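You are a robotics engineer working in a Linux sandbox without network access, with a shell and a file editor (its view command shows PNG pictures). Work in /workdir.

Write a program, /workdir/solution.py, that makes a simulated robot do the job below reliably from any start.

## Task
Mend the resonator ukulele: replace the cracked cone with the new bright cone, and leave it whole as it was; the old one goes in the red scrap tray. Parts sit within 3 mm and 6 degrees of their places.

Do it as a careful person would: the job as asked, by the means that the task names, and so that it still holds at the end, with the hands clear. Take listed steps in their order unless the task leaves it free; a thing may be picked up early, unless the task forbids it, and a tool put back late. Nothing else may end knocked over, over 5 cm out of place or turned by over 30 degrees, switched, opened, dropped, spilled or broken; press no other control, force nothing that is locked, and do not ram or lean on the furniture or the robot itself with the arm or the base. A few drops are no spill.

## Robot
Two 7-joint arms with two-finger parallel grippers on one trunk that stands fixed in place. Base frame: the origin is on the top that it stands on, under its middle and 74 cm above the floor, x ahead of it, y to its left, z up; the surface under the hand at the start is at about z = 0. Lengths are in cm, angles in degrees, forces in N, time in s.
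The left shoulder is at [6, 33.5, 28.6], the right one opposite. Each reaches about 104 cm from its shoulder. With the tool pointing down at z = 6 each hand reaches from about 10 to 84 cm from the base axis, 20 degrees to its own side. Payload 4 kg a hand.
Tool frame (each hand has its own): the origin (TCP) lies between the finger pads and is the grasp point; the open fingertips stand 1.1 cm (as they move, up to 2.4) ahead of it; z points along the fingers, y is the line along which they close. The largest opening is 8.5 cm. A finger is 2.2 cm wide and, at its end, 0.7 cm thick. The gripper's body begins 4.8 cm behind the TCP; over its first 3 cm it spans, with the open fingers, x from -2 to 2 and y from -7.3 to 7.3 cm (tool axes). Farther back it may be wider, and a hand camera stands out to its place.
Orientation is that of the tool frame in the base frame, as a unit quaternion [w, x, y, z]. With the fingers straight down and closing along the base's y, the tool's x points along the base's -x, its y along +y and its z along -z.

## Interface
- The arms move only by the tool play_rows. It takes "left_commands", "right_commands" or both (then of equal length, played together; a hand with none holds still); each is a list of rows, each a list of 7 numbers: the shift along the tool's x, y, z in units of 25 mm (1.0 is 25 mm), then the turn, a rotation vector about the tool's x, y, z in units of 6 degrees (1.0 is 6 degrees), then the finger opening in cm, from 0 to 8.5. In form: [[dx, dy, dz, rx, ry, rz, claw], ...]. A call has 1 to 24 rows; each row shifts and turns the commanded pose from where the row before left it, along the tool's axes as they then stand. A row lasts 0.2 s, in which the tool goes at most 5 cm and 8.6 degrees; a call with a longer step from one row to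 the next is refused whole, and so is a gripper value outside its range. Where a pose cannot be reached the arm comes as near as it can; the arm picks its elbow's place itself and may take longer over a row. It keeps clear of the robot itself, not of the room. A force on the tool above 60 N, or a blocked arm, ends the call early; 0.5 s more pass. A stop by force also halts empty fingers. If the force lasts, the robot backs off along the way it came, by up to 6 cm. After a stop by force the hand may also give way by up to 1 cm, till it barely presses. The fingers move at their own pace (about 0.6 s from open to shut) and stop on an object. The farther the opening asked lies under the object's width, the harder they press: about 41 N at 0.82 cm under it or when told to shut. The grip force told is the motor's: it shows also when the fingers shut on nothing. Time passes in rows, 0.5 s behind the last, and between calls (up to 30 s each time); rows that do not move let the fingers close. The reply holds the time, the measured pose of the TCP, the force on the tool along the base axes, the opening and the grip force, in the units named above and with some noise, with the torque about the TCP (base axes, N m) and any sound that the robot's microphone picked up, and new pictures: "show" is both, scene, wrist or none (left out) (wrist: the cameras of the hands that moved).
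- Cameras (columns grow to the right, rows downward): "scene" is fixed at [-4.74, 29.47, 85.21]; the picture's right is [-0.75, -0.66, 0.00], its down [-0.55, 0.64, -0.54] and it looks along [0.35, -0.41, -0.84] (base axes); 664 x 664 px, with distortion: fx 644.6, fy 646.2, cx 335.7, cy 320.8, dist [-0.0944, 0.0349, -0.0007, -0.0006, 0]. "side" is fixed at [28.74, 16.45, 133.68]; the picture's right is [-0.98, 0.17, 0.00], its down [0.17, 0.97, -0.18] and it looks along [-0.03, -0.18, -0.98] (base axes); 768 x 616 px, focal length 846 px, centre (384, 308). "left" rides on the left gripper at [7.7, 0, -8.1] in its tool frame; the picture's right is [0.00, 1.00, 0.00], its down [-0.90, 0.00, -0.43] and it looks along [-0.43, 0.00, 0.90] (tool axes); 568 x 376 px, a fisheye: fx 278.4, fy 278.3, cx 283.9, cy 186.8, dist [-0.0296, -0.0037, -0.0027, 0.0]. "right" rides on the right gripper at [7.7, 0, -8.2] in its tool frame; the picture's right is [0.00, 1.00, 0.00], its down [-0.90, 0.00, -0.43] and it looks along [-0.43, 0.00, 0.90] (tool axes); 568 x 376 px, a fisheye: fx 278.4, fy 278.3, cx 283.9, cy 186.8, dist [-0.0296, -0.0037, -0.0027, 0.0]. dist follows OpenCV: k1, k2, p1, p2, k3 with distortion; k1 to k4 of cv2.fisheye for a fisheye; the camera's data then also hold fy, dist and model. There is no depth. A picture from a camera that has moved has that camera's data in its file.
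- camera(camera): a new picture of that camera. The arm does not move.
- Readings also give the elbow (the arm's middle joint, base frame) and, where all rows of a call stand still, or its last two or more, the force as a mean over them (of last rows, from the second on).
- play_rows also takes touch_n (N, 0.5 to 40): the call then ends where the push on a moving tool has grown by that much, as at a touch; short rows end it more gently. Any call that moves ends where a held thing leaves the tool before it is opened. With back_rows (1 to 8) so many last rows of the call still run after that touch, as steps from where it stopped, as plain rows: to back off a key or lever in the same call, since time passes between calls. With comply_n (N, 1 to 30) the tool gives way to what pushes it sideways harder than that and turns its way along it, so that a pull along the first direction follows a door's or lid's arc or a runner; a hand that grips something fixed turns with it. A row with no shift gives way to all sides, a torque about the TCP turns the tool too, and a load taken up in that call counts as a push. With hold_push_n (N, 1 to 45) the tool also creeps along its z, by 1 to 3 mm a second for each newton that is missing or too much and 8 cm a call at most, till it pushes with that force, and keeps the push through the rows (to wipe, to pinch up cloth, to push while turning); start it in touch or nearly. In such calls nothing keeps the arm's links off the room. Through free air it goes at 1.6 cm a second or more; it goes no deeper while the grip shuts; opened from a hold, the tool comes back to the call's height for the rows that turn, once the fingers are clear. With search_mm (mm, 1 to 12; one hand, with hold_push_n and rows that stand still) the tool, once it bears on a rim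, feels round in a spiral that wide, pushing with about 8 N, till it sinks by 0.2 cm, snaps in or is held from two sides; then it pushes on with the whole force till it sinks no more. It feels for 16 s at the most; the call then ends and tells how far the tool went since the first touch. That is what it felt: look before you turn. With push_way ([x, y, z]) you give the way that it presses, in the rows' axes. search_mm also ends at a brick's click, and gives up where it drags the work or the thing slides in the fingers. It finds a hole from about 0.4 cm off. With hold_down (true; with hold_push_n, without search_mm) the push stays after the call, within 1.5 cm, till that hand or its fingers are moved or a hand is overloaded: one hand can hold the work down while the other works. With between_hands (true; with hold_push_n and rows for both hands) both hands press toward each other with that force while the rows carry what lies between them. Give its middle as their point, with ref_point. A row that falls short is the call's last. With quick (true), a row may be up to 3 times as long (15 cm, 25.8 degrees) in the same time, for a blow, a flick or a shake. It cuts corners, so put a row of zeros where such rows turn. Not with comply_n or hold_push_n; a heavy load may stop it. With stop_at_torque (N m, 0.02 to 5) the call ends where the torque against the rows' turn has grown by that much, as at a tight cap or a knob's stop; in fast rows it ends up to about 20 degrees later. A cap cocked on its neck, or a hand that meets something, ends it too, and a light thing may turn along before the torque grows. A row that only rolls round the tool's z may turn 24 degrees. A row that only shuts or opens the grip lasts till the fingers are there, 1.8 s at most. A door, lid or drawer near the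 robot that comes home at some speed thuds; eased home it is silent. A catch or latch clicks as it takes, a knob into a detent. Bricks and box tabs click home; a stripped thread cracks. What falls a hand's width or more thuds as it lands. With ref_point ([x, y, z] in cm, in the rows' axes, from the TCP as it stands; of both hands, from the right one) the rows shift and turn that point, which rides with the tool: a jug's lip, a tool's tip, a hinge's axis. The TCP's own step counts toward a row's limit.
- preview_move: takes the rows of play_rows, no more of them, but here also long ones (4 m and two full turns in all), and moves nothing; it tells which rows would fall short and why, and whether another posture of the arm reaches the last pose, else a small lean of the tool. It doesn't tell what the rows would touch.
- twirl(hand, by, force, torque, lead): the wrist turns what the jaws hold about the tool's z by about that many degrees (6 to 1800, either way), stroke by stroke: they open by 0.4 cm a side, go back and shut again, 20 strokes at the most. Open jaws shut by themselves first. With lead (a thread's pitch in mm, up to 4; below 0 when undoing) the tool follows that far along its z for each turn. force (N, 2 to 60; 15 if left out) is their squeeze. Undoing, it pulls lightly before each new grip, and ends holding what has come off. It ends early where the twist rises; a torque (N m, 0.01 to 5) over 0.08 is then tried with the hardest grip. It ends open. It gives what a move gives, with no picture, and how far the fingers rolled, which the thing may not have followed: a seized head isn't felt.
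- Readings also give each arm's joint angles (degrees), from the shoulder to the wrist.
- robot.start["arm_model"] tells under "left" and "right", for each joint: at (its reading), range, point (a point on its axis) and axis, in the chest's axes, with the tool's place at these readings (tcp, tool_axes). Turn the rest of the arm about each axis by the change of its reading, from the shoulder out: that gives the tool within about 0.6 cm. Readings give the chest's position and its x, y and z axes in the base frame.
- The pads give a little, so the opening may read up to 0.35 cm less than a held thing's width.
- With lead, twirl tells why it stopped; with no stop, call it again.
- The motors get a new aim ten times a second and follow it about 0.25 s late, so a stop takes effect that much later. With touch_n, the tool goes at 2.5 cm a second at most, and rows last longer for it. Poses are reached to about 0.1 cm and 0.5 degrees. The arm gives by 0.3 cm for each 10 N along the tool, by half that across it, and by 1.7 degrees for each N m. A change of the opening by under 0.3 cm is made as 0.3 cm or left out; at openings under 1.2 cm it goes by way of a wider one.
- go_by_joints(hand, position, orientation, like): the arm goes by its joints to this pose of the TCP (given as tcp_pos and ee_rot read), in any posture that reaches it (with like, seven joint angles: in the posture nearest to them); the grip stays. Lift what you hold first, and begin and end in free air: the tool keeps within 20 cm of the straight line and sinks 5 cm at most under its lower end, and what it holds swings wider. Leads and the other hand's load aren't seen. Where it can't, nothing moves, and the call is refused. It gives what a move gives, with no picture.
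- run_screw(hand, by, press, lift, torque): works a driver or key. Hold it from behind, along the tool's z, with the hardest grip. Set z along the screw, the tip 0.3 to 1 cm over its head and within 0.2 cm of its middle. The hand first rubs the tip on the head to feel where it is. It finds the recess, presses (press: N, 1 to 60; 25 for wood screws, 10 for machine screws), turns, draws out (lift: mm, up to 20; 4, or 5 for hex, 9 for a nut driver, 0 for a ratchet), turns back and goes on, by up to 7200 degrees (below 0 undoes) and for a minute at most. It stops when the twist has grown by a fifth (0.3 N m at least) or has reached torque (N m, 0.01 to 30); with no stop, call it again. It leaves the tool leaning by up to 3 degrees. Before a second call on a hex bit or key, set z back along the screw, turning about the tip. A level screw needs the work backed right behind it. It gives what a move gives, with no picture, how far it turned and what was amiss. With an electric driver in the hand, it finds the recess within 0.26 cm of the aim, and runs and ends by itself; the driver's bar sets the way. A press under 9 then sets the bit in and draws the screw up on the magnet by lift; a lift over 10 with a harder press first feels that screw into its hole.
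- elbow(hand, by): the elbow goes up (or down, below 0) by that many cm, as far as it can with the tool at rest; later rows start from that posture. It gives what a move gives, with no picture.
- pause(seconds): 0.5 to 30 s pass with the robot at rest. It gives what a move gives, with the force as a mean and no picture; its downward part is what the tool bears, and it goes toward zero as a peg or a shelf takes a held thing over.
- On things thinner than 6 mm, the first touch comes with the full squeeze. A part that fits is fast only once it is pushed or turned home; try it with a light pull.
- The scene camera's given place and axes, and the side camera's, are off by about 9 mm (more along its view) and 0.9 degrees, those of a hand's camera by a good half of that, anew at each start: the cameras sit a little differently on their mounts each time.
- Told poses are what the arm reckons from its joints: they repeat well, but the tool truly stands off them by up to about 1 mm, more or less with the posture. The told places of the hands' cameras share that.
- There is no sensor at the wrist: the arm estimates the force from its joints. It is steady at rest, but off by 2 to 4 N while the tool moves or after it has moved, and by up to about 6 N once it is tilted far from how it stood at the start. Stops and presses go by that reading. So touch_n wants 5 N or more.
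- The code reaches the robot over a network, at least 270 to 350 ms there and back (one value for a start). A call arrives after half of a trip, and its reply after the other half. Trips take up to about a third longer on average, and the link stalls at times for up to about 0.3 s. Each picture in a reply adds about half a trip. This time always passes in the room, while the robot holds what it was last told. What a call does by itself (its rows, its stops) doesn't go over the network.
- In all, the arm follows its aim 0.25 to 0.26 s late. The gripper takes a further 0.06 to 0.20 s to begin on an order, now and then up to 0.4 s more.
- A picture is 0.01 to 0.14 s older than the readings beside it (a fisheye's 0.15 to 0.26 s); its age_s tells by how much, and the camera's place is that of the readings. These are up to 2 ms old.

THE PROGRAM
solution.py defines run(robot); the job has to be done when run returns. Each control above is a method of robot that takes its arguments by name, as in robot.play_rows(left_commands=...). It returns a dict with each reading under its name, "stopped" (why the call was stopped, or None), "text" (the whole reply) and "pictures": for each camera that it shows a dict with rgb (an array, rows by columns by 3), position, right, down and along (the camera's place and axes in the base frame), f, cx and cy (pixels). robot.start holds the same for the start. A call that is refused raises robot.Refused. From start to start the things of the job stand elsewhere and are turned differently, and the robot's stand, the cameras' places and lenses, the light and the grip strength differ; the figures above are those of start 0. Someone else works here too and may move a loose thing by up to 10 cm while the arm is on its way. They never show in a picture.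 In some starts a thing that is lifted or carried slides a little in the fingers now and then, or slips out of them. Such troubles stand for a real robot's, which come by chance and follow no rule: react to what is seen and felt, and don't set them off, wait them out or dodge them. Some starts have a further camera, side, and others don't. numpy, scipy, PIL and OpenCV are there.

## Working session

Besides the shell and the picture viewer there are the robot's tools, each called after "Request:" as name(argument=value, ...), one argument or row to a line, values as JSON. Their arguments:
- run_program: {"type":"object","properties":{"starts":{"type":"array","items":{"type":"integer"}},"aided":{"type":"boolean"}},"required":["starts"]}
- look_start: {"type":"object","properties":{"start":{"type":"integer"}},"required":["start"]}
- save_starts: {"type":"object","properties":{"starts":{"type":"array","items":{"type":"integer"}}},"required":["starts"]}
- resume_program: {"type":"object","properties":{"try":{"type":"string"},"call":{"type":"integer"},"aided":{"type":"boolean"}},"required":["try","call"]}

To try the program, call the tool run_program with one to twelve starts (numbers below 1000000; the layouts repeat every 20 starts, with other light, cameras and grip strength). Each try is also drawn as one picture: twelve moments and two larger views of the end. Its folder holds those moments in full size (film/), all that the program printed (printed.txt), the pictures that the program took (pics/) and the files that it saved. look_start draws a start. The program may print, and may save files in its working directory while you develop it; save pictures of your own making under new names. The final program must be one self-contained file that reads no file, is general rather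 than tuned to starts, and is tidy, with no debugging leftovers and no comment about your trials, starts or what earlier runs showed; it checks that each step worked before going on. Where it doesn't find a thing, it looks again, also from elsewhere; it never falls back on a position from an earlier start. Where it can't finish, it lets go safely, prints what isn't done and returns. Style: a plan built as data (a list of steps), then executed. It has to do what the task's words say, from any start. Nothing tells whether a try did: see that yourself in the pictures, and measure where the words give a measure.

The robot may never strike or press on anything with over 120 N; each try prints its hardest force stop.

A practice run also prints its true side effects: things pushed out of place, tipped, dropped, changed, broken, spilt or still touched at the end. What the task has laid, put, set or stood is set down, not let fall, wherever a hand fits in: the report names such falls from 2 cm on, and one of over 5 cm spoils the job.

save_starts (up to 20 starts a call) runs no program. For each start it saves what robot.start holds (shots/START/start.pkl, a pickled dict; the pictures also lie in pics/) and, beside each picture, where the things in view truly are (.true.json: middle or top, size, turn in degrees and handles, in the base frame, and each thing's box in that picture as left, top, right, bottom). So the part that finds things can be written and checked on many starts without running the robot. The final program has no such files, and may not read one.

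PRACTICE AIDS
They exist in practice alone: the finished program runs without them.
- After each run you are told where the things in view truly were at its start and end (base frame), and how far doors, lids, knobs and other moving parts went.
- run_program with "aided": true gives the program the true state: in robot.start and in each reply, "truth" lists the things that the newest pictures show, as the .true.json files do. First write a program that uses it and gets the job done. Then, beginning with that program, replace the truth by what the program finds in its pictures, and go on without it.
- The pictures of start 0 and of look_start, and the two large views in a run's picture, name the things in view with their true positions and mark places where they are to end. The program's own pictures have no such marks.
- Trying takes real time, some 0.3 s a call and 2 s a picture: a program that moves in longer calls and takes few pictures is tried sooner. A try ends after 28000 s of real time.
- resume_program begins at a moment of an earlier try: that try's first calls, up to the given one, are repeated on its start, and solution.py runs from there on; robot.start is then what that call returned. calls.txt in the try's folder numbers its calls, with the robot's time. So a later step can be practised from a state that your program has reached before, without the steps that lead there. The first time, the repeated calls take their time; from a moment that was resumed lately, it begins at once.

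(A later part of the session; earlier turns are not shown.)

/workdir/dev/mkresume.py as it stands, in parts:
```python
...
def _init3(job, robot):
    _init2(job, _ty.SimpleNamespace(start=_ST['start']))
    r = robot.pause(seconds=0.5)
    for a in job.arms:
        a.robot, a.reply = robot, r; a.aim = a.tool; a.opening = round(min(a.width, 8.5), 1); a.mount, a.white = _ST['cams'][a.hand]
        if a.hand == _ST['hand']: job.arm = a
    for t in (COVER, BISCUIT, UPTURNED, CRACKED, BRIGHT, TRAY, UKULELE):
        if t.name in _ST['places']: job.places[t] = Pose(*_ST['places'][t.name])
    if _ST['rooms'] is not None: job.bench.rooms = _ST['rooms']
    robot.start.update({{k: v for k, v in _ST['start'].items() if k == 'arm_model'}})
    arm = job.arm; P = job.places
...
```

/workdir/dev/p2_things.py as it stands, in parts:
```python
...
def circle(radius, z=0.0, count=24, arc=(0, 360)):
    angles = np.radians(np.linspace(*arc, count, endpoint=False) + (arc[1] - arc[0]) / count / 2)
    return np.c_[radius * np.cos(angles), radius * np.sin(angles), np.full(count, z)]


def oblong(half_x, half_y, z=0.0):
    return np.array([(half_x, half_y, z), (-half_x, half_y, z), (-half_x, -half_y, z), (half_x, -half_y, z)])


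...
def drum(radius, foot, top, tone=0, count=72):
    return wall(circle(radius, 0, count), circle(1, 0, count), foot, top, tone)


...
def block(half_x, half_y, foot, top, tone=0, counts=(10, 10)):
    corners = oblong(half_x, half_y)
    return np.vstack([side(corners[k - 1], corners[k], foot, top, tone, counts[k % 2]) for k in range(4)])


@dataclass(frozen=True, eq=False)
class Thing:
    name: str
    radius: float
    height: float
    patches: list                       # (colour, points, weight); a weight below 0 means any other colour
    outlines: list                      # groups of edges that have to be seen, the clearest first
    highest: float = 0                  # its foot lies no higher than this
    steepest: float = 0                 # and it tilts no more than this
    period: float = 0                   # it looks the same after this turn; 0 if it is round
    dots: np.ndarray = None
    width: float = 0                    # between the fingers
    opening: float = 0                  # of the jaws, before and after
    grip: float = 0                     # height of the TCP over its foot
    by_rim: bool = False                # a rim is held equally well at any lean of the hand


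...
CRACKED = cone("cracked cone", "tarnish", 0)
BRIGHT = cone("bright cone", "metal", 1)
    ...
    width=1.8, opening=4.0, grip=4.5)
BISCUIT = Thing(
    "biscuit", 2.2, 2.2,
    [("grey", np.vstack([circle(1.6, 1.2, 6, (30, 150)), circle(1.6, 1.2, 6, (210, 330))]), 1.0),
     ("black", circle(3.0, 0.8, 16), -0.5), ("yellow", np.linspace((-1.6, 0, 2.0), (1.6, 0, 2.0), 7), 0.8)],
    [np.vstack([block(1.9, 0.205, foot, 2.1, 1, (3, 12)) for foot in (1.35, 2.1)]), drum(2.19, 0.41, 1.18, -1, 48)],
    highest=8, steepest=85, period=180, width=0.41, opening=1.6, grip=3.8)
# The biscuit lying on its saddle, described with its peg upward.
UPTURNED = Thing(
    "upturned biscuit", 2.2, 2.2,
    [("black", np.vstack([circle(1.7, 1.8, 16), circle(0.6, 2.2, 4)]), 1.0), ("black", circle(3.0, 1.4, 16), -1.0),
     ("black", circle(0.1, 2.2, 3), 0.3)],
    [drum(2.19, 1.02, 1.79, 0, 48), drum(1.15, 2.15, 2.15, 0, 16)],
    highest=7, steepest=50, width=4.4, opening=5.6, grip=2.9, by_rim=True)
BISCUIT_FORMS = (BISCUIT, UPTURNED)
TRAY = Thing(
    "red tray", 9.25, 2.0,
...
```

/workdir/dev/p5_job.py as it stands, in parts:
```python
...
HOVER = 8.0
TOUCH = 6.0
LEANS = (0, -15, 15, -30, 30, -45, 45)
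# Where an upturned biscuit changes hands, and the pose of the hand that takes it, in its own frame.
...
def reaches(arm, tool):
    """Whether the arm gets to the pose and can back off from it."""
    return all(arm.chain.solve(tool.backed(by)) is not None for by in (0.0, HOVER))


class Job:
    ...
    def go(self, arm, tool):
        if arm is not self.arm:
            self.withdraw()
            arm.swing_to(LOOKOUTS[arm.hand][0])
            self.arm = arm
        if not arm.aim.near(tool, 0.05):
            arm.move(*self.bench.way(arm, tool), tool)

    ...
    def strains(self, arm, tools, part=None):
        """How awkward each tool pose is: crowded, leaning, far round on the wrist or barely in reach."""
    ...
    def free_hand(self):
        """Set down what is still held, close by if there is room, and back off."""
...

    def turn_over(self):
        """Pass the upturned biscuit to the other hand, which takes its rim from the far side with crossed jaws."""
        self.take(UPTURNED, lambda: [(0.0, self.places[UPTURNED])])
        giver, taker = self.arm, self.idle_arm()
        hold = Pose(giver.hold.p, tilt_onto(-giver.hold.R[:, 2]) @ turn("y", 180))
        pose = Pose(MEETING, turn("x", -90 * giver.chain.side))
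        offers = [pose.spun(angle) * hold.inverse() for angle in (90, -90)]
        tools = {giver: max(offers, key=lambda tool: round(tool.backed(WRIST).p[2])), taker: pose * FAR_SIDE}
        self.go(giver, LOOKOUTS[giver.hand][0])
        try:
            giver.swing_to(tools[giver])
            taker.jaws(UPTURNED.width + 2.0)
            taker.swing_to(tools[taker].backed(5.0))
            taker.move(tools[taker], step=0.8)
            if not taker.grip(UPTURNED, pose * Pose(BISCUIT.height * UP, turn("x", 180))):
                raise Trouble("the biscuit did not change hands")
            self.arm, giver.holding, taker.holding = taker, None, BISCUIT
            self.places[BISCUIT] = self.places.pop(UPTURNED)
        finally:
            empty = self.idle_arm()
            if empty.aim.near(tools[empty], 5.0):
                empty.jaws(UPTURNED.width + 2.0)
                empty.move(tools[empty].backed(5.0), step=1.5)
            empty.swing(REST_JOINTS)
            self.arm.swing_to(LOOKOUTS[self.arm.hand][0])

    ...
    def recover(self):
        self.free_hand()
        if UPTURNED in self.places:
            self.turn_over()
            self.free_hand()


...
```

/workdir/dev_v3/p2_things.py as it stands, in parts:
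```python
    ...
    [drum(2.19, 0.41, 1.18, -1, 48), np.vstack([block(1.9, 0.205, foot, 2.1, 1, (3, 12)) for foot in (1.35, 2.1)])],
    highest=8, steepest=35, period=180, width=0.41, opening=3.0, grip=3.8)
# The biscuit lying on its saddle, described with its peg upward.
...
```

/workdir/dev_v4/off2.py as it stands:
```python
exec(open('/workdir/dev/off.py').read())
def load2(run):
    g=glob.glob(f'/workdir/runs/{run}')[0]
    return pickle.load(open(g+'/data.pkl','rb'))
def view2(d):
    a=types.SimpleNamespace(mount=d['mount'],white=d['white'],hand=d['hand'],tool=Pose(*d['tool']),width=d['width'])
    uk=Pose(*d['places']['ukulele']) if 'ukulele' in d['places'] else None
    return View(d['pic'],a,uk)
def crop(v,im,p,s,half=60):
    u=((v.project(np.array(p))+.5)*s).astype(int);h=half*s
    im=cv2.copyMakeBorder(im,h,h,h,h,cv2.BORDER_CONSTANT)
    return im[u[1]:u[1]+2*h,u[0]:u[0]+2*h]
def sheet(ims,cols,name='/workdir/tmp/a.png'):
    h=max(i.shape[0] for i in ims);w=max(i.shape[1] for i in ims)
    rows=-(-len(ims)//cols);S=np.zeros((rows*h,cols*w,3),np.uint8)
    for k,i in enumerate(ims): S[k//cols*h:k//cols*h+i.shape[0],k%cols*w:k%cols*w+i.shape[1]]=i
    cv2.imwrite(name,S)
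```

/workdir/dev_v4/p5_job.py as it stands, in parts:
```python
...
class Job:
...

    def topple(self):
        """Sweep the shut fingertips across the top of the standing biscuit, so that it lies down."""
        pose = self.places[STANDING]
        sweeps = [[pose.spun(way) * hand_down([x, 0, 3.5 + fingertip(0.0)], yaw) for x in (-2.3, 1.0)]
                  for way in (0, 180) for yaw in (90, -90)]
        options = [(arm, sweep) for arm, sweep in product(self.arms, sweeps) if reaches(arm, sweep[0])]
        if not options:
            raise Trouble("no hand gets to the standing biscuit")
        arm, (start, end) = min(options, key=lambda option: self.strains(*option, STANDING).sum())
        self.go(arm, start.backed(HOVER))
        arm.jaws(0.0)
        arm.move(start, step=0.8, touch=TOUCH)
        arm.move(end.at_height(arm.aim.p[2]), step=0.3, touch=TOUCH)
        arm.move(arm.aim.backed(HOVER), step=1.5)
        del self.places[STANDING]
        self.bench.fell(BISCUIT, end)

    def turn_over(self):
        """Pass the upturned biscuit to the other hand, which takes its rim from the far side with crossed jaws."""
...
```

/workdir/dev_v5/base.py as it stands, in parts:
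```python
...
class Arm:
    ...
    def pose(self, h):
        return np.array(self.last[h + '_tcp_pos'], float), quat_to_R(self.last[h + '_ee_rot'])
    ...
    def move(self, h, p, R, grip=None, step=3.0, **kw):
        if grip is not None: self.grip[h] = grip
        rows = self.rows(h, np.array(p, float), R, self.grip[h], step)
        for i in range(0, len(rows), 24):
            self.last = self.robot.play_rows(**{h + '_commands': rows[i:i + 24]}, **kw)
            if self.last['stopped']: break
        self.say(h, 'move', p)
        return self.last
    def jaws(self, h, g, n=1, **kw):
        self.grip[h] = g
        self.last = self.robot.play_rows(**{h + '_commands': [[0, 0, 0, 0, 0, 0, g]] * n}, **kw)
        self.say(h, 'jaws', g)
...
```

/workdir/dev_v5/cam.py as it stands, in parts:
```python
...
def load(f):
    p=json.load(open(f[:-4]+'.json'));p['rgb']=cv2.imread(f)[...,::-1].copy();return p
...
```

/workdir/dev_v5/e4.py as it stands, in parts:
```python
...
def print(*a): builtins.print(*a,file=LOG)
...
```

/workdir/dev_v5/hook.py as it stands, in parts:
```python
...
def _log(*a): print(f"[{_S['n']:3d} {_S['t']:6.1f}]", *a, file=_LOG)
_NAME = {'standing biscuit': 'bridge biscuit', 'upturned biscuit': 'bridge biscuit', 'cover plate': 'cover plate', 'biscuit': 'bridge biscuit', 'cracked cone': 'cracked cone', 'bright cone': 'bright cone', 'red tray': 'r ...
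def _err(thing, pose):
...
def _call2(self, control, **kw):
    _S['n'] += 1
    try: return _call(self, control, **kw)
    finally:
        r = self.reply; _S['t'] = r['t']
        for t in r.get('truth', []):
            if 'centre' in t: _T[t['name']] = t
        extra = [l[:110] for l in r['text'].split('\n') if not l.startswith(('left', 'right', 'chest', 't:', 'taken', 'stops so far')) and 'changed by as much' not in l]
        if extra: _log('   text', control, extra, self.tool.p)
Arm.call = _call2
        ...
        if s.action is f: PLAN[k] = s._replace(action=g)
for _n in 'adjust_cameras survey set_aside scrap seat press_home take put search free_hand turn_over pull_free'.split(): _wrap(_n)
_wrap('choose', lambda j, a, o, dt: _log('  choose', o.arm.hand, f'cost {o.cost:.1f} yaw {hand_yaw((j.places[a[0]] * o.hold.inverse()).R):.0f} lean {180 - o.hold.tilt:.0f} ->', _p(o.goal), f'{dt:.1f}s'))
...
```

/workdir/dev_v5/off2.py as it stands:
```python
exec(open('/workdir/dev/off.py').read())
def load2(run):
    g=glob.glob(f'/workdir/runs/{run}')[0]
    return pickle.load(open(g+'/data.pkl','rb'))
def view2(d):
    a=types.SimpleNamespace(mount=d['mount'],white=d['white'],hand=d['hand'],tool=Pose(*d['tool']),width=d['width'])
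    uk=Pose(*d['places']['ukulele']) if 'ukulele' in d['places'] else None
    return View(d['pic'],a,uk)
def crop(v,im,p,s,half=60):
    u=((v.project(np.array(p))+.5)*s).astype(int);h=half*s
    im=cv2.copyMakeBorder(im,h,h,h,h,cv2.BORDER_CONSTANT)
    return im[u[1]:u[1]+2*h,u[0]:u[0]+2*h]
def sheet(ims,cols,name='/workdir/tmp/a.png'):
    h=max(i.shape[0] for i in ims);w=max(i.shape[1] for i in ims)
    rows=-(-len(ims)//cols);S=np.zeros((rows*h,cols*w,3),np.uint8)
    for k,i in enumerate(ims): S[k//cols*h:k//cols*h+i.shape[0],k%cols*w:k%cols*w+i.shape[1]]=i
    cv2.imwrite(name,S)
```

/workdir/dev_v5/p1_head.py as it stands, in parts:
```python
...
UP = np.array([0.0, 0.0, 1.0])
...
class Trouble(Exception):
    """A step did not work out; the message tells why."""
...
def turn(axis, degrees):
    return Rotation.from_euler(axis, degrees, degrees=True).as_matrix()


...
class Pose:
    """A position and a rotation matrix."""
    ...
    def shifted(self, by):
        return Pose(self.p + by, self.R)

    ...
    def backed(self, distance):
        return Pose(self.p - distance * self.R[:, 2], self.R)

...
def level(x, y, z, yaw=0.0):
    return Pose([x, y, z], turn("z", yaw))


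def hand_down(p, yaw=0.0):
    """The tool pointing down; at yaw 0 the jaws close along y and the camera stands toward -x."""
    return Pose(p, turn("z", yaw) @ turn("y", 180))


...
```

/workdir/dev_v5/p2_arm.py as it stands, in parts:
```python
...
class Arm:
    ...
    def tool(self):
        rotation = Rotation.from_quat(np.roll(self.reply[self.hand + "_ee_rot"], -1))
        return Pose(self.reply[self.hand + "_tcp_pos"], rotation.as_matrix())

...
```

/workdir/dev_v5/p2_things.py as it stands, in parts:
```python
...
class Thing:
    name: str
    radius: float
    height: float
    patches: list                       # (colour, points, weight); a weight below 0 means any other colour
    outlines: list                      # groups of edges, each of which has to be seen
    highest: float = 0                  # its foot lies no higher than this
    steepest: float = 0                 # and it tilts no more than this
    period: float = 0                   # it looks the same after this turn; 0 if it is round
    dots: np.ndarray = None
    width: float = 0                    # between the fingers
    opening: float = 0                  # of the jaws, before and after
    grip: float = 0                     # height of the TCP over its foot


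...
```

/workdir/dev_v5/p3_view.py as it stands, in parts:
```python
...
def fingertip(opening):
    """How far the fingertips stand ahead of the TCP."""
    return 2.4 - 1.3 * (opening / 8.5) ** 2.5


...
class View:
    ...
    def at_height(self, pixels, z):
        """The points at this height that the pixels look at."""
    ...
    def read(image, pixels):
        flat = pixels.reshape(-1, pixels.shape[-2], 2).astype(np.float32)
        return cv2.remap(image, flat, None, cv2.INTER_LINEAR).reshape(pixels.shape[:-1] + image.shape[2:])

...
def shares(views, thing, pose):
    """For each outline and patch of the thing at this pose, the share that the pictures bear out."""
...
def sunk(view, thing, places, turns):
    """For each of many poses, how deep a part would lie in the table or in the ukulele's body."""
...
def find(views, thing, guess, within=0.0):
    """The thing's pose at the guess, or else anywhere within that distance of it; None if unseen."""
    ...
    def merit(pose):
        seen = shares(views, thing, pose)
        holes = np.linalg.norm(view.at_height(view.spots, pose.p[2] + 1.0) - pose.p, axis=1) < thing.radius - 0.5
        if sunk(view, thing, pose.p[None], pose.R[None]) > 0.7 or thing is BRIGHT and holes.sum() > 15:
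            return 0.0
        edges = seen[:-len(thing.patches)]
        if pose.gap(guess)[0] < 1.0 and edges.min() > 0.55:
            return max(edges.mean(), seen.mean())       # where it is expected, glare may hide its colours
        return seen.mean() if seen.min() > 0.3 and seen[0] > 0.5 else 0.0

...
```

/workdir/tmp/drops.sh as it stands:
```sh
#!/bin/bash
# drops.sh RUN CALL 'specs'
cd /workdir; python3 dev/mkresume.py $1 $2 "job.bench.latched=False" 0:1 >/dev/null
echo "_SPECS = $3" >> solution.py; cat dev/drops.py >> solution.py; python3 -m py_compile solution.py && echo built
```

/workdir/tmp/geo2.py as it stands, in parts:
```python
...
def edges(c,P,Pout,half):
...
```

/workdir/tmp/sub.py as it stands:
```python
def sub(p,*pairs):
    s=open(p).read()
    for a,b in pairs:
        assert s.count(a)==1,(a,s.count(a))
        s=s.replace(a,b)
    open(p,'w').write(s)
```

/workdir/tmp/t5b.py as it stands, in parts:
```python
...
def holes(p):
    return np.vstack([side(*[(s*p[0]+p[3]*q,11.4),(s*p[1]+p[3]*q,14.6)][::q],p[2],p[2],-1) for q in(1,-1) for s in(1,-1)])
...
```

```bash
cd /workdir && python3 - <<'E'
exec(open('tmp/sub.py').read())
sub('dev/p2_things.py',
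 ("    [np.vstack([block(1.9, 0.205, foot, 2.1, 1, (3, 12)) for foot in (1.35, 2.1)]), drum(2.19, 0.41, 1.18, -1, 48)],\n",
  "    [drum(2.19, 0.41, 1.18, -1, 48), SADDLE],\n"),
 ("# groups of edges that have to be seen, the clearest first","# groups of edges, each of which has to be seen"),
 ("highest=8, steepest=85, period=180","highest=8, steepest=45, period=180"),
 ("BISCUIT = Thing(\n","SADDLE = np.vstack([block(1.9, 0.205, foot, 2.1, 1, (3, 12)) for foot in (1.35, 2.1)])\nBISCUIT = Thing(\n"),
 ("BISCUIT_FORMS = (BISCUIT, UPTURNED)\n",
'''# The biscuit leaning on its rim, as it may against the edge of the well, with its saddle toward -y.
TIPPED = Pose((0, 0.75, 1.9), turn("x", 70))
LEANING = Thing(
    "leaning biscuit", 1.2, 4.4,
    [("yellow", TIPPED(np.linspace((-1.6, 0.2, 1.8), (1.6, 0.2, 1.8), 7)), 1.0),
     ("grey", TIPPED(circle(2.2, 0.8, 8, (45, 135))), 1.0),
     ("yellow", TIPPED(np.vstack([oblong(1.4, 1.3, 1.2), oblong(2.6, 0.2, 1.8), oblong(0.8, 0.2, 2.8)])), -0.6)],
    [carried(SADDLE, TIPPED), carried(drum(2.19, 0.41, 1.18, 0, 48), TIPPED)],
    highest=5, steepest=25, period=360)
BISCUIT_FORMS = (BISCUIT, LEANING, UPTURNED)
'''),
 ("@dataclass(frozen=True, eq=False)\n",'''def carried(edges, pose):
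    return np.c_[pose(edges[:, :3]), edges[:, 3:6] @ pose.R.T, edges[:, 6:9] @ pose.R.T, edges[:, 9]]


@dataclass(frozen=True, eq=False)
'''))
sub('dev/p3_view.py',("seen.min() > 0.3 and seen[0] > 0.5 else","seen.min() > 0.3 and seen[0] > 0.45 else"))
E
cat > tmp/b8.py <<'E'
exec(open('/workdir/dev/off2.py').read())
D=load2('041_start200')
g=level(39.8,1.5,5.3,0)
for k in range(4,30,2):
    vs=[view2(D[k]),view2(D[k+1])];t0=time.time();t=D[k+1]['truth']['bridge biscuit']
    b=find(vs,BISCUIT,g,15.);p=find(vs,LEANING,g,15.)
    print(k,vs[1].tool.p,b and round(b.tilt),None if p is None else ((p*TIPPED)([0,0,1.1])-t['centre'],round((p*TIPPED).tilt),round(p.yaw),shares(vs,LEANING,p)),'%.1f'%(time.time()-t0))
E
python3 tmp/b8.py | sed 's/array//g'
```

```text
4 [39.91  1.5  17.08] None (([ 0.01, -0.06, -0.06]), 63, 2, ([0.6 , 0.73, 0.99, 0.98, 0.91])) 2.3
6 [39.77  1.41 27.28] None (([ 0.09, -0.06, -0.08]), 66, 2, ([0.79, 0.57, 1.  , 0.96, 0.82])) 2.5
8 [33.98 18.01 32.92] None (([-0.46,  0.12,  0.59]), 70, -1, ([0.65, 0.73, 1.  , 0.95, 0.51])) 3.1
10 [40.3   1.9  18.57] None (([-0.04, -0.07,  0.11]), 66, 3, ([0.71, 0.59, 1.  , 1.  , 0.82])) 1.9
12 [46.04 36.02 32.97] None None 1.8
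14 [24.04 -5.05 32.97] 26 (([-0.08, -0.1 ,  0.05]), 68, 2, ([0.74, 0.67, 1.  , 0.71, 0.8 ])) 3.4
16 [26.96 -4.98 33.  ] 24 (([-0.28, -0.03,  0.3 ]), 72, 4, ([0.74, 0.6 , 1.  , 0.65, 0.89])) 3.7
18 [ 41.97 -13.99  32.99] None (([-0.04,  0.04,  0.18]), 77, 4, ([0.79, 0.71, 1.  , 0.78, 0.83])) 1.0
20 [29.95 11.95 32.99] None (([ 0.05,  0.  , -0.33]), 68, 4, ([0.66, 0.74, 1.  , 0.95, 0.73])) 3.0
22 [40.4   1.93 18.37] None (([-0.02, -0.05, -0.07]), 70, 1, ([0.62, 0.21, 0.95, 1.  , 0.78])) 3.4
24 [39.8   1.45 17.03] None (([-0.12, -0.  ,  0.2 ]), 64, 3, ([0.79, 0.64, 1.  , 1.  , 0.77])) 2.8
26 [37.4  -1.99 15.68] None (([-0.03,  0.04, -0.16]), 64, 2, ([0.68, 0.81, 1.  , 0.85, 0.99])) 1.7
28 [39.34 -7.52 10.66] 56 (([ 0.03, -0.1 ,  0.22]), 65, 2, ([0.77, 0.56, 0.98, 0.7 , 0.83])) 4.0
```

```bash
cd /workdir && python3 - <<'E'
exec(open('tmp/sub.py').read())
sub('dev/p2_things.py',("highest=8, steepest=45, period=180, width=0.41","highest=8, steepest=35, period=180, width=0.41"))
sub('dev/p3_view.py',
 ("        if sunk(view, thing, pose.p[None], pose.R[None]) > 0.7 or thing is BRIGHT and holes.sum() > 15:\n",
  "        unlikely = pose.tilt > thing.steepest + 5 or sunk(view, thing, pose.p[None], pose.R[None]) > 0.7\n        if unlikely or thing is BRIGHT and holes.sum() > 15:\n"))
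sub('dev/p5_job.py',
 ('''    """Whether the arm gets to the pose and can back off from it."""
    return all(''','''    """Whether the arm gets to the pose and can back off from it. A hand tilted far swings the elbow out."""
    return tool.tilt > 140 and all('''),
 ("    def turn_over(self):\n",'''    def topple(self):
        """Sweep the shut fingertips across the top of the leaning biscuit, so that it lies down on its saddle."""
        pose = self.places[LEANING]
        ends = [pose((0, y, LEANING.height - 0.8)) + fingertip(0.0) * UP for y in (3.0, -2.5)]
        sweeps = [[hand_down(end, pose.yaw + yaw) for end in ends] for yaw in range(0, 360, 90)]
        options = [(arm, sweep) for arm, sweep in product(self.arms, sweeps) if reaches(arm, sweep[0])]
        if not options:
            raise Trouble("no hand gets to the leaning biscuit")
        arm, (start, end) = min(options, key=lambda option: self.strains(*option, LEANING).sum())
        self.go(arm, start.backed(HOVER))
        arm.jaws(0.0)
        arm.move(start, step=0.8, touch=TOUCH)
        arm.move(end.at_height(arm.aim.p[2]), step=0.3, touch=TOUCH)
        arm.move(arm.aim.backed(HOVER), step=1.5)
        self.places[UPTURNED] = self.places.pop(LEANING).shifted(pose.R @ (0, -1.5, 0))

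    def turn_over(self):
'''),
 ("""        self.free_hand()
        if UPTURNED in self.places:
""","""        self.free_hand()
        if LEANING in self.places:
            self.topple()
        if UPTURNED in self.places:
"""))
sub('dev/hook.py',("_NAME = {'standing biscuit'","_NAME = {'leaning biscuit'"),("free_hand turn_over pull_free","free_hand topple turn_over pull_free"),
 ("        if extra: _log(","        if abs(r[self.hand + '_elbow'][1]) > 37.5 and _S['n'] > 4: _log('   ELBOW', self.hand, r[self.hand + '_elbow'], self.tool.p, round(180 - self.tool.tilt))\n        if extra: _log("))
sub('dev/mkresume.py',("BISCUIT, UPTURNED, CRACKED","BISCUIT, LEANING, UPTURNED, CRACKED"))
E
cat > tmp/b9.py <<'E'
import sys
exec(open('/workdir/dev/off2.py').read())
from collections import Counter
res=Counter()
for run in sys.argv[1:]:
    D=load2(run);rooms=pickle.load(open(f'/workdir/runs/{run}/state.pkl','rb'))['rooms']
    for k in range(10,min(len(D)-1,62),3):
        a,b=D[k],D[k+1]
        if a['hand']!=b['hand'] or a['holding'] or b['holding'] or 'ukulele' not in a['places']: continue
        vs=[view2(a),view2(b)];t=b['truth'].get('bridge biscuit')
        if t is None: continue
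        guess=level(*(vs[-1].tool.p[:2]+(3,3)),0)
        p=find(vs,LEANING,guess,30.);res[p is None]+=1
        if p is not None: print(run,k,p.p,round(p.tilt),t['centre'],t['tilt'],shares(vs,LEANING,p),'room',rooms[min(int(p.p[0]+10.5),99),int(p.p[1]+70.5)],'upright found',find(vs,BISCUIT,guess,30.) is not None)
print(res)
E
(python3 tmp/b9.py 037_start300 037_start302 038_start200 037_start309 > tmp/o1 & python3 tmp/b9.py 037_start301 037_start303 037_start306 039_start200 > tmp/o2; wait); cat tmp/o1 tmp/o2
```

```text
037_start300 19 [40.76 -4.61  3.34] 13 [39.8, -4.4, 7.2] 0 [0.47 0.56 0.88 0.88 0.72] room 12.041594578792296 upright found True
037_start302 19 [35.21 -9.11  4.66] 12 [34.8, -9.5, 7.2] 0 [0.55 0.6  0.88 0.68 0.86] room 13.152946437965905 upright found True
037_start302 34 [34.33  3.2   5.58] 0 [34.9, 4.0, 7.6] 0 [0.62 0.52 0.85 0.5  0.94] room 14.0 upright found True
037_start302 49 [34.82 -8.4   5.76] 0 [34.8, -9.5, 7.2] 0 [0.43 0.16 0.74 1.   0.97] room 13.038404810405298 upright found True
038_start200 10 [35.53 -9.05  3.07] 25 [34.8, -7.1, 5.4] 21 [0.47 0.43 1.   0.81 0.83] room 17.0 upright found True
038_start200 16 [38.99 -9.49  2.87] 14 [38.0, -9.9, 6.1] 16 [0.51 0.49 0.99 0.78 0.99] room 14.0 upright found True
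038_start200 19 [39.59  0.07  3.91] 10 [39.3, 1.1, 5.4] 21 [0.64 0.41 1.   0.8  0.99] room 13.0 upright found True
038_start200 22 [38.71  2.49  2.72] 19 [39.3, 1.1, 5.4] 21 [0.48 0.59 0.86 1.   0.94] room 14.0 upright found True
037_start309 13 [37.57  9.89  2.24] 23 [34.8, -9.5, 7.2] 0 [0.95 0.48 0.5  0.9  0.88] room 11.0 upright found False
037_start309 19 [35.48 -9.34  2.65] 0 [34.8, -9.5, 7.2] 0 [0.5  0.25 0.88 0.88 0.8 ] room 13.152946437965905 upright found True
037_start309 55 [34.57  4.9   5.15] 0 [35.1, 3.9, 7.6] 0 [0.48 0.33 0.83 0.85 0.93] room 13.601470508735444 upright found True
Counter({True: 41, False: 11})
037_start301 19 [40.8  -9.27  4.19] 20 [39.7, -9.5, 7.2] 0 [0.53 0.5  0.88 0.8  0.83] room 12.041594578792296 upright found True
037_start301 43 [39.5   3.65  5.62] 12 [39.7, 4.1, 7.6] 0 [0.57 0.39 0.84 0.96 1.  ] room 12.041594578792296 upright found True
037_start301 52 [40.16 -8.12  4.98] 11 [39.7, -9.4, 7.2] 0 [0.53 0.4  0.82 0.87 0.92] room 13.0 upright found True
037_start303 19 [41.04 -4.31  2.91] 16 [39.8, -4.5, 7.2] 0 [0.55 0.46 0.88 0.88 0.86] room 12.041594578792296 upright found True
037_start303 49 [39.73 -3.95  6.06] 0 [39.9, -2.8, 7.6] 0 [0.5  0.22 0.99 1.   1.  ] room 13.038404810405298 upright found True
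037_start303 52 [41.93 -4.33  4.22] 25 [39.9, -2.8, 7.6] 0 [0.52 0.42 0.98 0.95 0.97] room 11.045361017187261 upright found True
037_start303 58 [40.21 10.56  5.37] 21 [39.8, 9.1, 7.6] 0 [0.54 0.42 0.86 0.92 0.98] room 13.0 upright found True
037_start306 25 [29.33  8.49  5.82] 10 [29.8, 9.0, 7.6] 0 [0.58 0.56 0.82 0.5  1.  ] room 15.0 upright found True
037_start306 46 [30.73 10.33  5.53] 19 [29.8, 9.0, 7.6] 0 [0.57 0.37 1.   0.78 0.98] room 13.0 upright found True
Counter({True: 40, False: 9})
```

```bash
cd /workdir && sed -n '84,87p' runs/041_start200/calls.txt && python3 dev/mkresume.py 041_start200 19 "job.bench.latched=False; P[BISCUIT]=level(39.8,1.5,5.3,0)" 4:5
```

```text
84 162.2 s play_rows
85 162.6 s camera
86 165.0 s play_rows
87 166.6 s play_rows
1605 ../solution.py
```

Request:
resume_program(
  try="041_start200",
  call=85,
  aided=true,
)

```text
start 200: the program ran to its end; ended at 484 s after 160 calls; force stops 0; side effects: none; picture: runs/042_start200/film.png
truly, at the start (base frame, cm): bright cone middle [27.3, 16.5, 1.6], turned -90.0 degrees; bridge biscuit middle [39.8, -4.5, 7.2], turned -90.0 degrees; cover plate middle [39.8, -4.5, 7.4], turned -90.0 degrees; cracked cone middle [39.8, -4.5, 5.0], turned -90.0 degrees; red scrap tray top [31.3, -28.0, 0.4], turned 90.0 degrees; red scrap tray middle [31.3, -28.0, 1.0], turned -90.0 degrees; resonator ukulele middle [39.8, 14.5, 3.5], turned -90.0 degrees; ukulele leaflet middle [62.6, 2.9, 13.3], turned -91.0 degrees
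truly, at the end (base frame, cm): bright cone middle [27.3, 16.5, 1.6], turned -90.0 degrees; bridge biscuit middle [40.0, 8.9, 7.6], turned -88.0 degrees; cover plate middle [58.1, 40.0, 2.0], turned -60.0 degrees; cracked cone middle [39.8, -4.7, 5.0], turned -91.0 degrees; red scrap tray top [31.3, -28.0, 0.4], turned 90.0 degrees; resonator ukulele middle [39.8, 14.5, 3.5], turned -90.0 degrees; ukulele leaflet middle [62.6, 2.9, 13.3], turned -91.0 degrees; red scrap tray middle [31.3, -28.0, 1.0], turned -90.0 degrees
setback (lift off the biscuit): the biscuit has tumbled over
setback (recover from the setback): the upturned biscuit could not be gripped
```

```bash
cd /workdir && d=$(ls -d runs/* | tail -1); echo $d; sed -E 's/ +/ /g' $d/log.txt | grep -vE 'None|!!|grip [0-9]' | cut -c1-165 | head -34
```

```text
runs/042_start200
[ 0 0.0] SET_ASIDE biscuit
[ 0 0.0] TAKE biscuit
[ 0 0.0] choose left cost 0.4 yaw -0 lean 0 -> [39.83 8.94 6.5 ] tilt 0.0 yaw 0.0 0.0s
[ 6 172.9] SEARCH biscuit
[ 12 183.8] find leaning biscuit [2, 3] [40.24 2.14 3.89] tilt 11.1 yaw 2.1 [0.79 0.58 1. 0.97 0.81] err [ 0.05 0.22 -0.16] true tilt 65 yaw 22 0.8s
[ 16 191.7] find leaning biscuit [4, 5] [40.19 2.05 3.83] tilt 11.9 yaw 1.7 [0.61 0.67 1. 1. 0.84] err [ 0.02 0.22 -0.22] true tilt 65 yaw 22 0.1s
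[ 16 191.7] PRINT setback (lift off the biscuit): the biscuit has tumbled over
[ 16 191.7] FREE_HAND
[ 16 191.7] TOPPLE
[ 21 207.9] TURN_OVER
[ 21 207.9] TAKE upturned biscuit
[ 21 207.9] choose left cost 6.5 yaw 107 lean 15 -> [40.22 0.56 4.02] tilt 11.9 yaw 1.7 0.1s
[ 28 222.3] SEARCH upturned biscuit
[ 34 235.1] find upturned biscuit* [8, 9] [40.36 0.42 4.27] tilt 41.8 yaw 1.7 [0.65 0.79 0.98 0.95 1. ] err [ 0.03 -0.05 -0.21] true tilt 135 yaw 177 1.0s
[ 38 244.8] find upturned biscuit* [10, 11] [40.25 0.34 4.52] tilt 45.3 yaw 1.7 [0.8 0.81 1. 0.73 1. ] err [-0.06 -0.08 -0.01] true tilt 135 yaw 177 0.0s
[ 38 244.8] choose left cost 4.8 yaw 89 lean 45 -> [40.25 0.34 4.52] tilt 45.3 yaw 1.7 0.1s
[ 44 259.0] find upturned biscuit* [12, 13] [40.23 0.39 4.46] tilt 43.1 yaw 1.7 [0.86 0.87 1. 0.51 1. ] err [-0.07 -0.07 -0.03] true tilt 135 yaw 177 0.1s
[ 47 265.7] choose left cost 6.2 yaw 78 lean 45 -> [40.23 0.39 4.46] tilt 43.1 yaw 1.7 0.1s
[ 52 273.2] find upturned biscuit* [15, 16] [40.28 0.49 4.35] tilt 42.2 yaw 1.7 [0.73 0.9 1. 0.48 1. ] err [-0.04 0.02 -0.14] true tilt 135 yaw 177 0.1s
[ 54 276.8] find upturned biscuit* [17] [40.28 0.91 3.71] tilt 31.9 yaw 1.7 [0.48 0.71 1. 0.49 1. ] err [-0.08 0.29 -0.65] true tilt 135 yaw 177 0.6s
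[ 55 279.8] choose left cost 6.3 yaw 91 lean 30 -> [40.28 0.91 3.71] tilt 31.9 yaw 1.7 0.1s
[ 60 287.1] find upturned biscuit* [18, 19] [40.24 0.4 4.39] tilt 43.2 yaw 1.7 [0.83 0.84 0.99 0.58 1. ] err [-0.06 -0.06 -0.11] true tilt 135 yaw 177 0.1s
[ 60 287.1] choose left cost 7.7 yaw 89 lean 30 -> [40.24 0.4 4.39] tilt 43.2 yaw 1.7 0.1s
[ 65 294.7] find upturned biscuit* [20, 21] [40.26 0.41 4.41] tilt 42.9 yaw 1.7 [0.66 0.84 1. 0.75 1. ] err [-0.05 -0.05 -0.09] true tilt 135 yaw 177 0.1s
[ 67 298.2] find upturned biscuit* [22] [40.23 0.3 4.57] tilt 44.0 yaw 1.7 [0.77 0.5 1. 0.58 1. ] err [-0.06 -0.14 0.07] true tilt 135 yaw 177 0.5s
[ 67 298.2] find upturned biscuit* [20, 21, 22] [40.22 0.38 4.41] tilt 43.5 yaw 1.7 [0.7 0.7 1. 0.67 1. ] err [-0.07 -0.07 -0.09] true tilt 135 yaw 177 0.0s
[ 70 303.6] GRIP FAILED width 0.0 tcp in part [ 0.04 -1.9 3.82] force [1.8, 0.9, 11.4]
[ 72 307.6] choose left cost 8.7 yaw 78 lean 30 -> [40.22 0.38 4.41] tilt 43.5 yaw 1.7 0.1s
[ 77 314.9] find upturned biscuit* [23, 24] [40.1 0.44 4.37] tilt 43.7 yaw 1.7 [0.58 0.84 1. 0.66 1. ] err [-0.02 -0. -0.14] true tilt 135 yaw -177 1.1s
[ 80 322.7] choose left cost 10.2 yaw 68 lean 45 -> [40.1 0.44 4.37] tilt 43.7 yaw 1.7 0.2s
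[ 85 330.2] find upturned biscuit* [26, 27] [40.16 0.56 4.25] tilt 43.0 yaw 1.7 [0.88 0.79 1. 0.4 1. ] err [-0. 0.11 -0.25] true tilt 135 yaw -177 0.1s
[ 87 333.8] find upturned biscuit* [28] [40.02 0.33 4.52] tilt 42.8 yaw 1.7 [0.79 0.66 1. 0.28 1. ] err [-0.14 -0.13 0.03] true tilt 135 yaw -177 0.6s
[ 87 333.8] find upturned biscuit* [26, 27, 28] [40.18 0.58 4.21] tilt 42.7 yaw 1.7 [0.74 0.74 1. 0.35 1. ] err [ 0.01 0.13 -0.28] true tilt 135 yaw -177 0.1s
[ 90 339.1] GRIP FAILED width 0.0 tcp in part [-1.54 -2.8 3.53] force [-0.7, -1.5, 11.2]
```

```bash
cd /workdir && python3 - <<'E'
exec(open('tmp/sub.py').read())
sub('dev/p2_things.py',("width=4.4, opening=5.6, grip=2.9, by_rim=True","width=4.4, opening=5.3, grip=2.75, by_rim=True"))
sub('dev/p5_job.py',("LEANS = (0, -15, 15, -30, 30, -45, 45)","LEANS = (0, -15, 15, -30, 30, 45)        # of the hand against a part; above 0 the camera comes over it"))
E
tmp/drops.sh 030_start200 65 '[(r,7.6,s,90) for r,s in ((6.0,2),(7.0,-2),(6.5,2),(8.0,-2),(7.0,2),(6.0,-2),(7.5,2),(9.0,-2),(8.5,2),(10.0,-2),(9.5,2),(5.0,2),(4.0,2))]'
```

```text
built
```

Request:
resume_program(
  try="030_start200",
  call=65,
  aided=true,
)

```text
start 200: the program ran to its end; ended at 1705 s after 745 calls; force stops 0; side effects: uke biscuit is still touched; picture: runs/043_start200/film.png
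truly, at the start (base frame, cm): bright cone middle [27.3, 16.5, 1.6], turned -90.0 degrees; bridge biscuit middle [39.8, -4.5, 7.2], turned -90.0 degrees; cover plate middle [39.8, -4.5, 7.4], turned -90.0 degrees; cracked cone middle [39.8, -4.5, 5.0], turned -90.0 degrees; red scrap tray top [31.3, -28.0, 0.4], turned 90.0 degrees; red scrap tray middle [31.3, -28.0, 1.0], turned -90.0 degrees; resonator ukulele middle [39.8, 14.5, 3.5], turned -90.0 degrees; ukulele leaflet middle [62.6, 2.9, 13.3], turned -91.0 degrees
truly, at the end (base frame, cm): bright cone middle [27.3, 16.5, 1.6], turned -90.0 degrees; bridge biscuit middle [40.0, 1.1, 6.4], turned -89.0 degrees; cover plate middle [58.1, 40.0, 2.0], turned -60.0 degrees; cracked cone middle [39.8, -4.6, 4.9], turned -91.0 degrees; red scrap tray top [31.3, -28.0, 0.4], turned 90.0 degrees; resonator ukulele middle [39.8, 14.6, 3.5], turned -90.0 degrees; ukulele leaflet middle [62.6, 2.9, 13.3], turned -91.0 degrees; red scrap tray middle [31.3, -28.0, 1.0], turned -90.0 degrees
```

```bash
cd /workdir && d=$(ls -d runs/* | tail -1); echo $d; grep -E 'RESULT|REC|GRIP|limit|ELBOW|TOPPLE|leant' $d/log.txt | sed -E 's/ +/ /g' | cut -c1-130 | head -70
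```

```text
runs/043_start200
[ 14 154.8] RESULT ok
[ 19 161.7] RESULT 6.0 7.6 2 90 -> [ 5.7 -0.5 5.4] r 5.7 tilt 136
[ 35 192.2] REC setback the biscuit has tumbled over
[102 340.8] RESULT ok
[107 348.3] RESULT 7.0 7.6 -2 90 -> [5.9 0. 6.1] r 5.9 tilt 17
[124 376.3] RESULT ok
[129 383.8] RESULT 6.5 7.6 2 90 -> [6.6 0. 6.2] r 6.6 tilt 83
[150 424.8] REC setback the biscuit has tumbled over
[150 424.8] TOPPLE
[220 599.9] RESULT ok
[225 606.8] RESULT 8.0 7.6 -2 90 -> [ 6.7 -0.1 6.3] r 6.7 tilt 53
[241 637.0] REC setback the biscuit has tumbled over
[241 637.0] TOPPLE
[321 822.2] RESULT ok
[326 830.4] RESULT 7.0 7.6 2 90 -> [ 6.7 -0.1 6.1] r 6.7 tilt 69
[342 860.3] REC setback the biscuit has tumbled over
[342 860.3] TOPPLE
[363 908.4] REC setback the biscuit has tumbled over
[363 908.4] TOPPLE
[432 1078.8] RESULT ok
[437 1086.2] RESULT 6.0 7.6 -2 90 -> [ 5.7 -0.5 5.3] r 5.7 tilt 21
[454 1120.5] GRIP FAILED width 0.0 tcp in part [ 0.02 -0.01 4.35] force [2.3, 2.3, 2.1]
[467 1140.9] RESULT ok
[472 1148.8] RESULT 7.5 7.6 2 90 -> [8.1 0. 7.1] r 8.1 tilt 1
[491 1185.8] RESULT ok
[496 1192.8] RESULT 9.0 7.6 -2 90 -> [ 6.6 -1.2 6.1] r 6.7 tilt 68
[512 1222.1] REC setback the biscuit has tumbled over
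[512 1222.1] TOPPLE
[533 1268.3] REC setback the biscuit has tumbled over
[533 1268.3] TOPPLE
[554 1314.0] REC setback the biscuit has tumbled over
[554 1314.0] TOPPLE
[626 1480.7] RESULT ok
[631 1488.9] RESULT 8.5 7.6 2 90 -> [ 8.9 -0.4 7.3] r 8.9 tilt 15
[648 1515.9] RESULT ok
[653 1523.3] RESULT 10.0 7.6 -2 90 -> [ 6.4 -0.2 6.2] r 6.4 tilt 36
[672 1563.9] RESULT ok
[679 1583.2] RESULT 9.5 7.6 2 90 -> [ 9.2 -0.3 7.4] r 9.2 tilt 19
[696 1610.4] RESULT ok
[701 1618.4] RESULT 5.0 7.6 2 90 -> [ 6.4 -0.2 6.1] r 6.4 tilt 26
[720 1657.9] RESULT ok
[727 1677.2] RESULT 4.0 7.6 2 90 -> [ 5.8 -0.2 5.3] r 5.8 tilt 21
[744 1705.2] RESULT last recovered
```

```bash
cd /workdir && sed -E 's/ +/ /g' runs/043_start200/log.txt | awk -F'[][ ]+' '($2>=338 && $2<=392) || ($2>=510 && $2<=580)' | grep -E 'find.*err|TOPPLE|text' | cut -c1-175
```

```text
[338 850.9] find leaning biscuit [70, 71] [39.84 2.31 3.69] tilt 0.0 yaw -1.1 [0.65 0.41 1. 1. 0.76] err [-0.06 0.21 -0.21] true tilt 69 yaw -167 2.0s
[342 860.3] find leaning biscuit [72, 73] [39.88 2.34 3.79] tilt 0.0 yaw -2.0 [0.7 0.39 1. 1. 0.8 ] err [-0.02 0.24 -0.11] true tilt 69 yaw -167 1.8s
[342 860.3] TOPPLE
[359 898.8] find leaning biscuit [76, 77] [40.5 2.31 3.9 ] tilt 18.7 yaw 2.6 [0.79 0.51 0.85 0.98 0.8 ] err [-0.01 0.26 -0.11] true tilt 69 yaw -158 2.2s
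[363 908.4] find leaning biscuit [78, 79] [39.68 2.4 4.01] tilt 0.0 yaw 1.2 [0.74 0.51 0.86 0.99 0.76] err [-0.12 0.3 0.11] true tilt 69 yaw -158 2.2s
[363 908.4] TOPPLE
[374 937.0] find upturned biscuit* [80, 81] [39.82 0.8 4.26] tilt 31.0 yaw 1.2 [0.84 0.81 0.92 0.92 1. ] err [ 0.04 0.05 -0.09] true tilt 135 yaw -8 0.6s
[379 944.8] find upturned biscuit* [82, 83] [39.83 0.39 4.36] tilt 46.6 yaw 1.2 [0.95 0.85 0.97 0.92 1. ] err [ 0.03 -0.12 -0.18] true tilt 135 yaw -8 0.1s
[384 951.8] find upturned biscuit* [84, 85] [39.84 0.4 4.38] tilt 46.5 yaw 1.2 [0.92 0.85 0.97 0.92 1. ] err [ 0.04 -0.11 -0.16] true tilt 135 yaw -8 0.1s
[386 955.3] find upturned biscuit* [86] [39.95 0.38 4.56] tilt 49.9 yaw 1.2 [0.96 0.59 0.95 0.88 1. ] err [ 0.11 -0.08 -0.03] true tilt 135 yaw -8 0.1s
[386 955.3] find upturned biscuit* [84, 85, 86] [39.89 0.33 4.41] tilt 48.5 yaw 1.2 [0.88 0.83 0.96 0.92 1. ] err [ 0.06 -0.14 -0.16] true tilt 135 yaw -8 0.1s
[512 1222.1] find leaning biscuit [110, 111] [40.52 2.33 4. ] tilt 11.2 yaw -14.5 [0.74 0.62 0.94 0.84 0.91] err [-0.07 0.23 0.06] true tilt 68 yaw -40 2.2s
[512 1222.1] TOPPLE
[529 1258.7] find leaning biscuit [114, 115] [40.67 2.25 3.68] tilt 11.9 yaw -14.6 [0.74 0.66 0.96 0.85 0.88] err [ 0.12 0.21 -0.27] true tilt 69 yaw -41 1.9s
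[533 1268.3] find leaning biscuit [116, 117] [40.47 2.36 4.14] tilt 12.4 yaw -15.0 [0.74 0.57 0.94 0.78 0.89] err [-0.08 0.22 0.19] true tilt 69 yaw -41 2.1s
[533 1268.3] TOPPLE
[550 1304.3] find leaning biscuit [120, 121] [40.47 2.19 4.13] tilt 15.4 yaw -12.7 [0.74 0.68 0.97 0.69 0.91] err [-0.05 0.11 0.15] true tilt 68 yaw -40 2.2s
[554 1314.0] find leaning biscuit [122, 123] [40.62 2.25 4.05] tilt 11.0 yaw -13.4 [0.74 0.62 0.93 0.83 0.91] err [-0.06 0.18 0.11] true tilt 68 yaw -40 2.2s
[554 1314.0] TOPPLE
[571 1352.3] find upturned biscuit* [126, 127] [40.83 0.36 4.81] tilt 41.8 yaw -13.4 [0.55 0.84 0.94 0.88 1. ] err [ 0.09 -0.11 0.33] true tilt 135 yaw 175 1.0s
[575 1362.6] find upturned biscuit* [128, 129] [40.62 0.31 4.45] tilt 44.9 yaw -13.4 [0.72 0.79 1. 0.69 1. ] err [ 0.03 -0.12 -0.07] true tilt 135 yaw 175 0.0s
```

```bash
cd /workdir && sed -i 's/LEANING.height - 0.8/LEANING.height - 1.3/' dev/p5_job.py && grep -nE 'SEAT biscuit|done: set the bright' runs/037_start306/log.txt runs/037_start302/log.txt && tmp/drops.sh 037_start306 154 '[(r,7.6,s,90) for r,s in ((9.0,-2),(8.0,-2),(7.0,2),(8.5,-2),(6.0,2),(7.5,-2),(6.5,2),(9.5,-2),(4.5,-2),(3.0,-2))]'; sed -n '153,156p' runs/037_start306/calls.txt
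```

```text
runs/037_start306/log.txt:80:[152  290.4] PRINT done: set the bright cone in the well
runs/037_start306/log.txt:81:[152  290.4] SEAT biscuit
runs/037_start302/log.txt:81:[153  299.2] PRINT done: set the bright cone in the well
runs/037_start302/log.txt:82:[153  299.2] SEAT biscuit
built
153 293.6 s play_rows
154 293.9 s camera
155 296.4 s play_rows
156 296.8 s camera
```

Request:
resume_program(
  try="037_start306",
  call=154,
  aided=true,
)

```text
start 306: the program ran to its end; ended at 1043 s after 351 calls; force stops 0; side effects: none; picture: runs/044_start306/film.png
truly, at the start (base frame, cm): bright cone middle [17.3, 16.5, 1.6], turned -90.0 degrees; bridge biscuit middle [29.8, -4.5, 7.2], turned -90.0 degrees; cover plate middle [29.8, -4.5, 7.4], turned -90.0 degrees; cracked cone middle [29.8, -4.5, 5.0], turned -90.0 degrees; red scrap tray top [21.3, -28.0, 0.4], turned 90.0 degrees; ukulele leaflet middle [53.2, 2.0, 13.3], turned -91.0 degrees; resonator ukulele middle [29.8, 14.5, 3.5], turned -90.0 degrees; red scrap tray middle [21.3, -28.0, 1.0], turned -90.0 degrees
truly, at the end (base frame, cm): bright cone middle [29.7, -4.4, 5.0], turned -94.0 degrees; bridge biscuit middle [29.8, 8.1, 7.6], turned 89.0 degrees; cover plate middle [48.1, 37.8, 2.0], turned -60.0 degrees; cracked cone middle [21.3, -28.1, 2.0], turned -89.0 degrees; red scrap tray top [21.3, -28.0, 0.4], turned 90.0 degrees
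setback (drops): the biscuit slipped out of the fingers
not done: recover from the setback; drops
```

```bash
cd /workdir && d=$(ls -d runs/* | tail -1); echo $d; grep -E 'RESULT|REC|GRIP|limit|ELBOW|TOPPLE|leant' $d/log.txt | sed -E 's/ +/ /g' | cut -c1-130 | head -70
```

```text
runs/044_start306
[ 12 315.1] RESULT ok
[ 17 322.2] RESULT 9.0 7.6 -2 90 -> [5.4 1.6 5.3] r 5.7 tilt 134
[ 33 352.5] REC setback the biscuit has tumbled over
[ 94 508.9] RESULT ok
[ 99 516.6] RESULT 8.0 7.6 -2 90 -> [5.4 0.8 5.4] r 5.5 tilt 177
[131 590.8] REC setback the biscuit has tumbled over
[142 613.2] GRIP FAILED width 2.41 tcp in part [0.01 0.05 3.92] force [0.6, 3.2, 8.8]
[154 633.6] GRIP FAILED width 0.0 tcp in part [ 1. -0.03 4.14] force [0.5, 1.2, 11.5]
[166 654.4] GRIP FAILED width 0.0 tcp in part [0.88 0.43 3.77] force [1.7, 5.4, 22.0]
[178 675.3] GRIP FAILED width 2.37 tcp in part [ 0.05 -0.09 3.84] force [1.6, -1.0, 10.2]
[207 734.5] GRIP FAILED width 0.0 tcp in part [-0.93 0.15 4.05] force [-2.2, 3.1, 17.0]
[219 756.4] GRIP FAILED width 0.0 tcp in part [ 1.03 -0.07 3.92] force [1.6, 5.0, 18.2]
[221 760.7] REC setback the upturned biscuit could not be gripped
[231 776.7] GRIP FAILED width 0.0 tcp in part [ 1.05 -0.07 4.08] force [3.4, 1.1, 13.2]
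[243 797.4] GRIP FAILED width 2.18 tcp in part [-0.05 -0.01 3.92] force [-2.2, 2.0, 15.4]
[298 928.1] RESULT ok
[303 936.4] RESULT 7.0 7.6 2 90 -> [ 6.3 -0.1 6.1] r 6.3 tilt 22
[346 1031.4] RESULT ok
```

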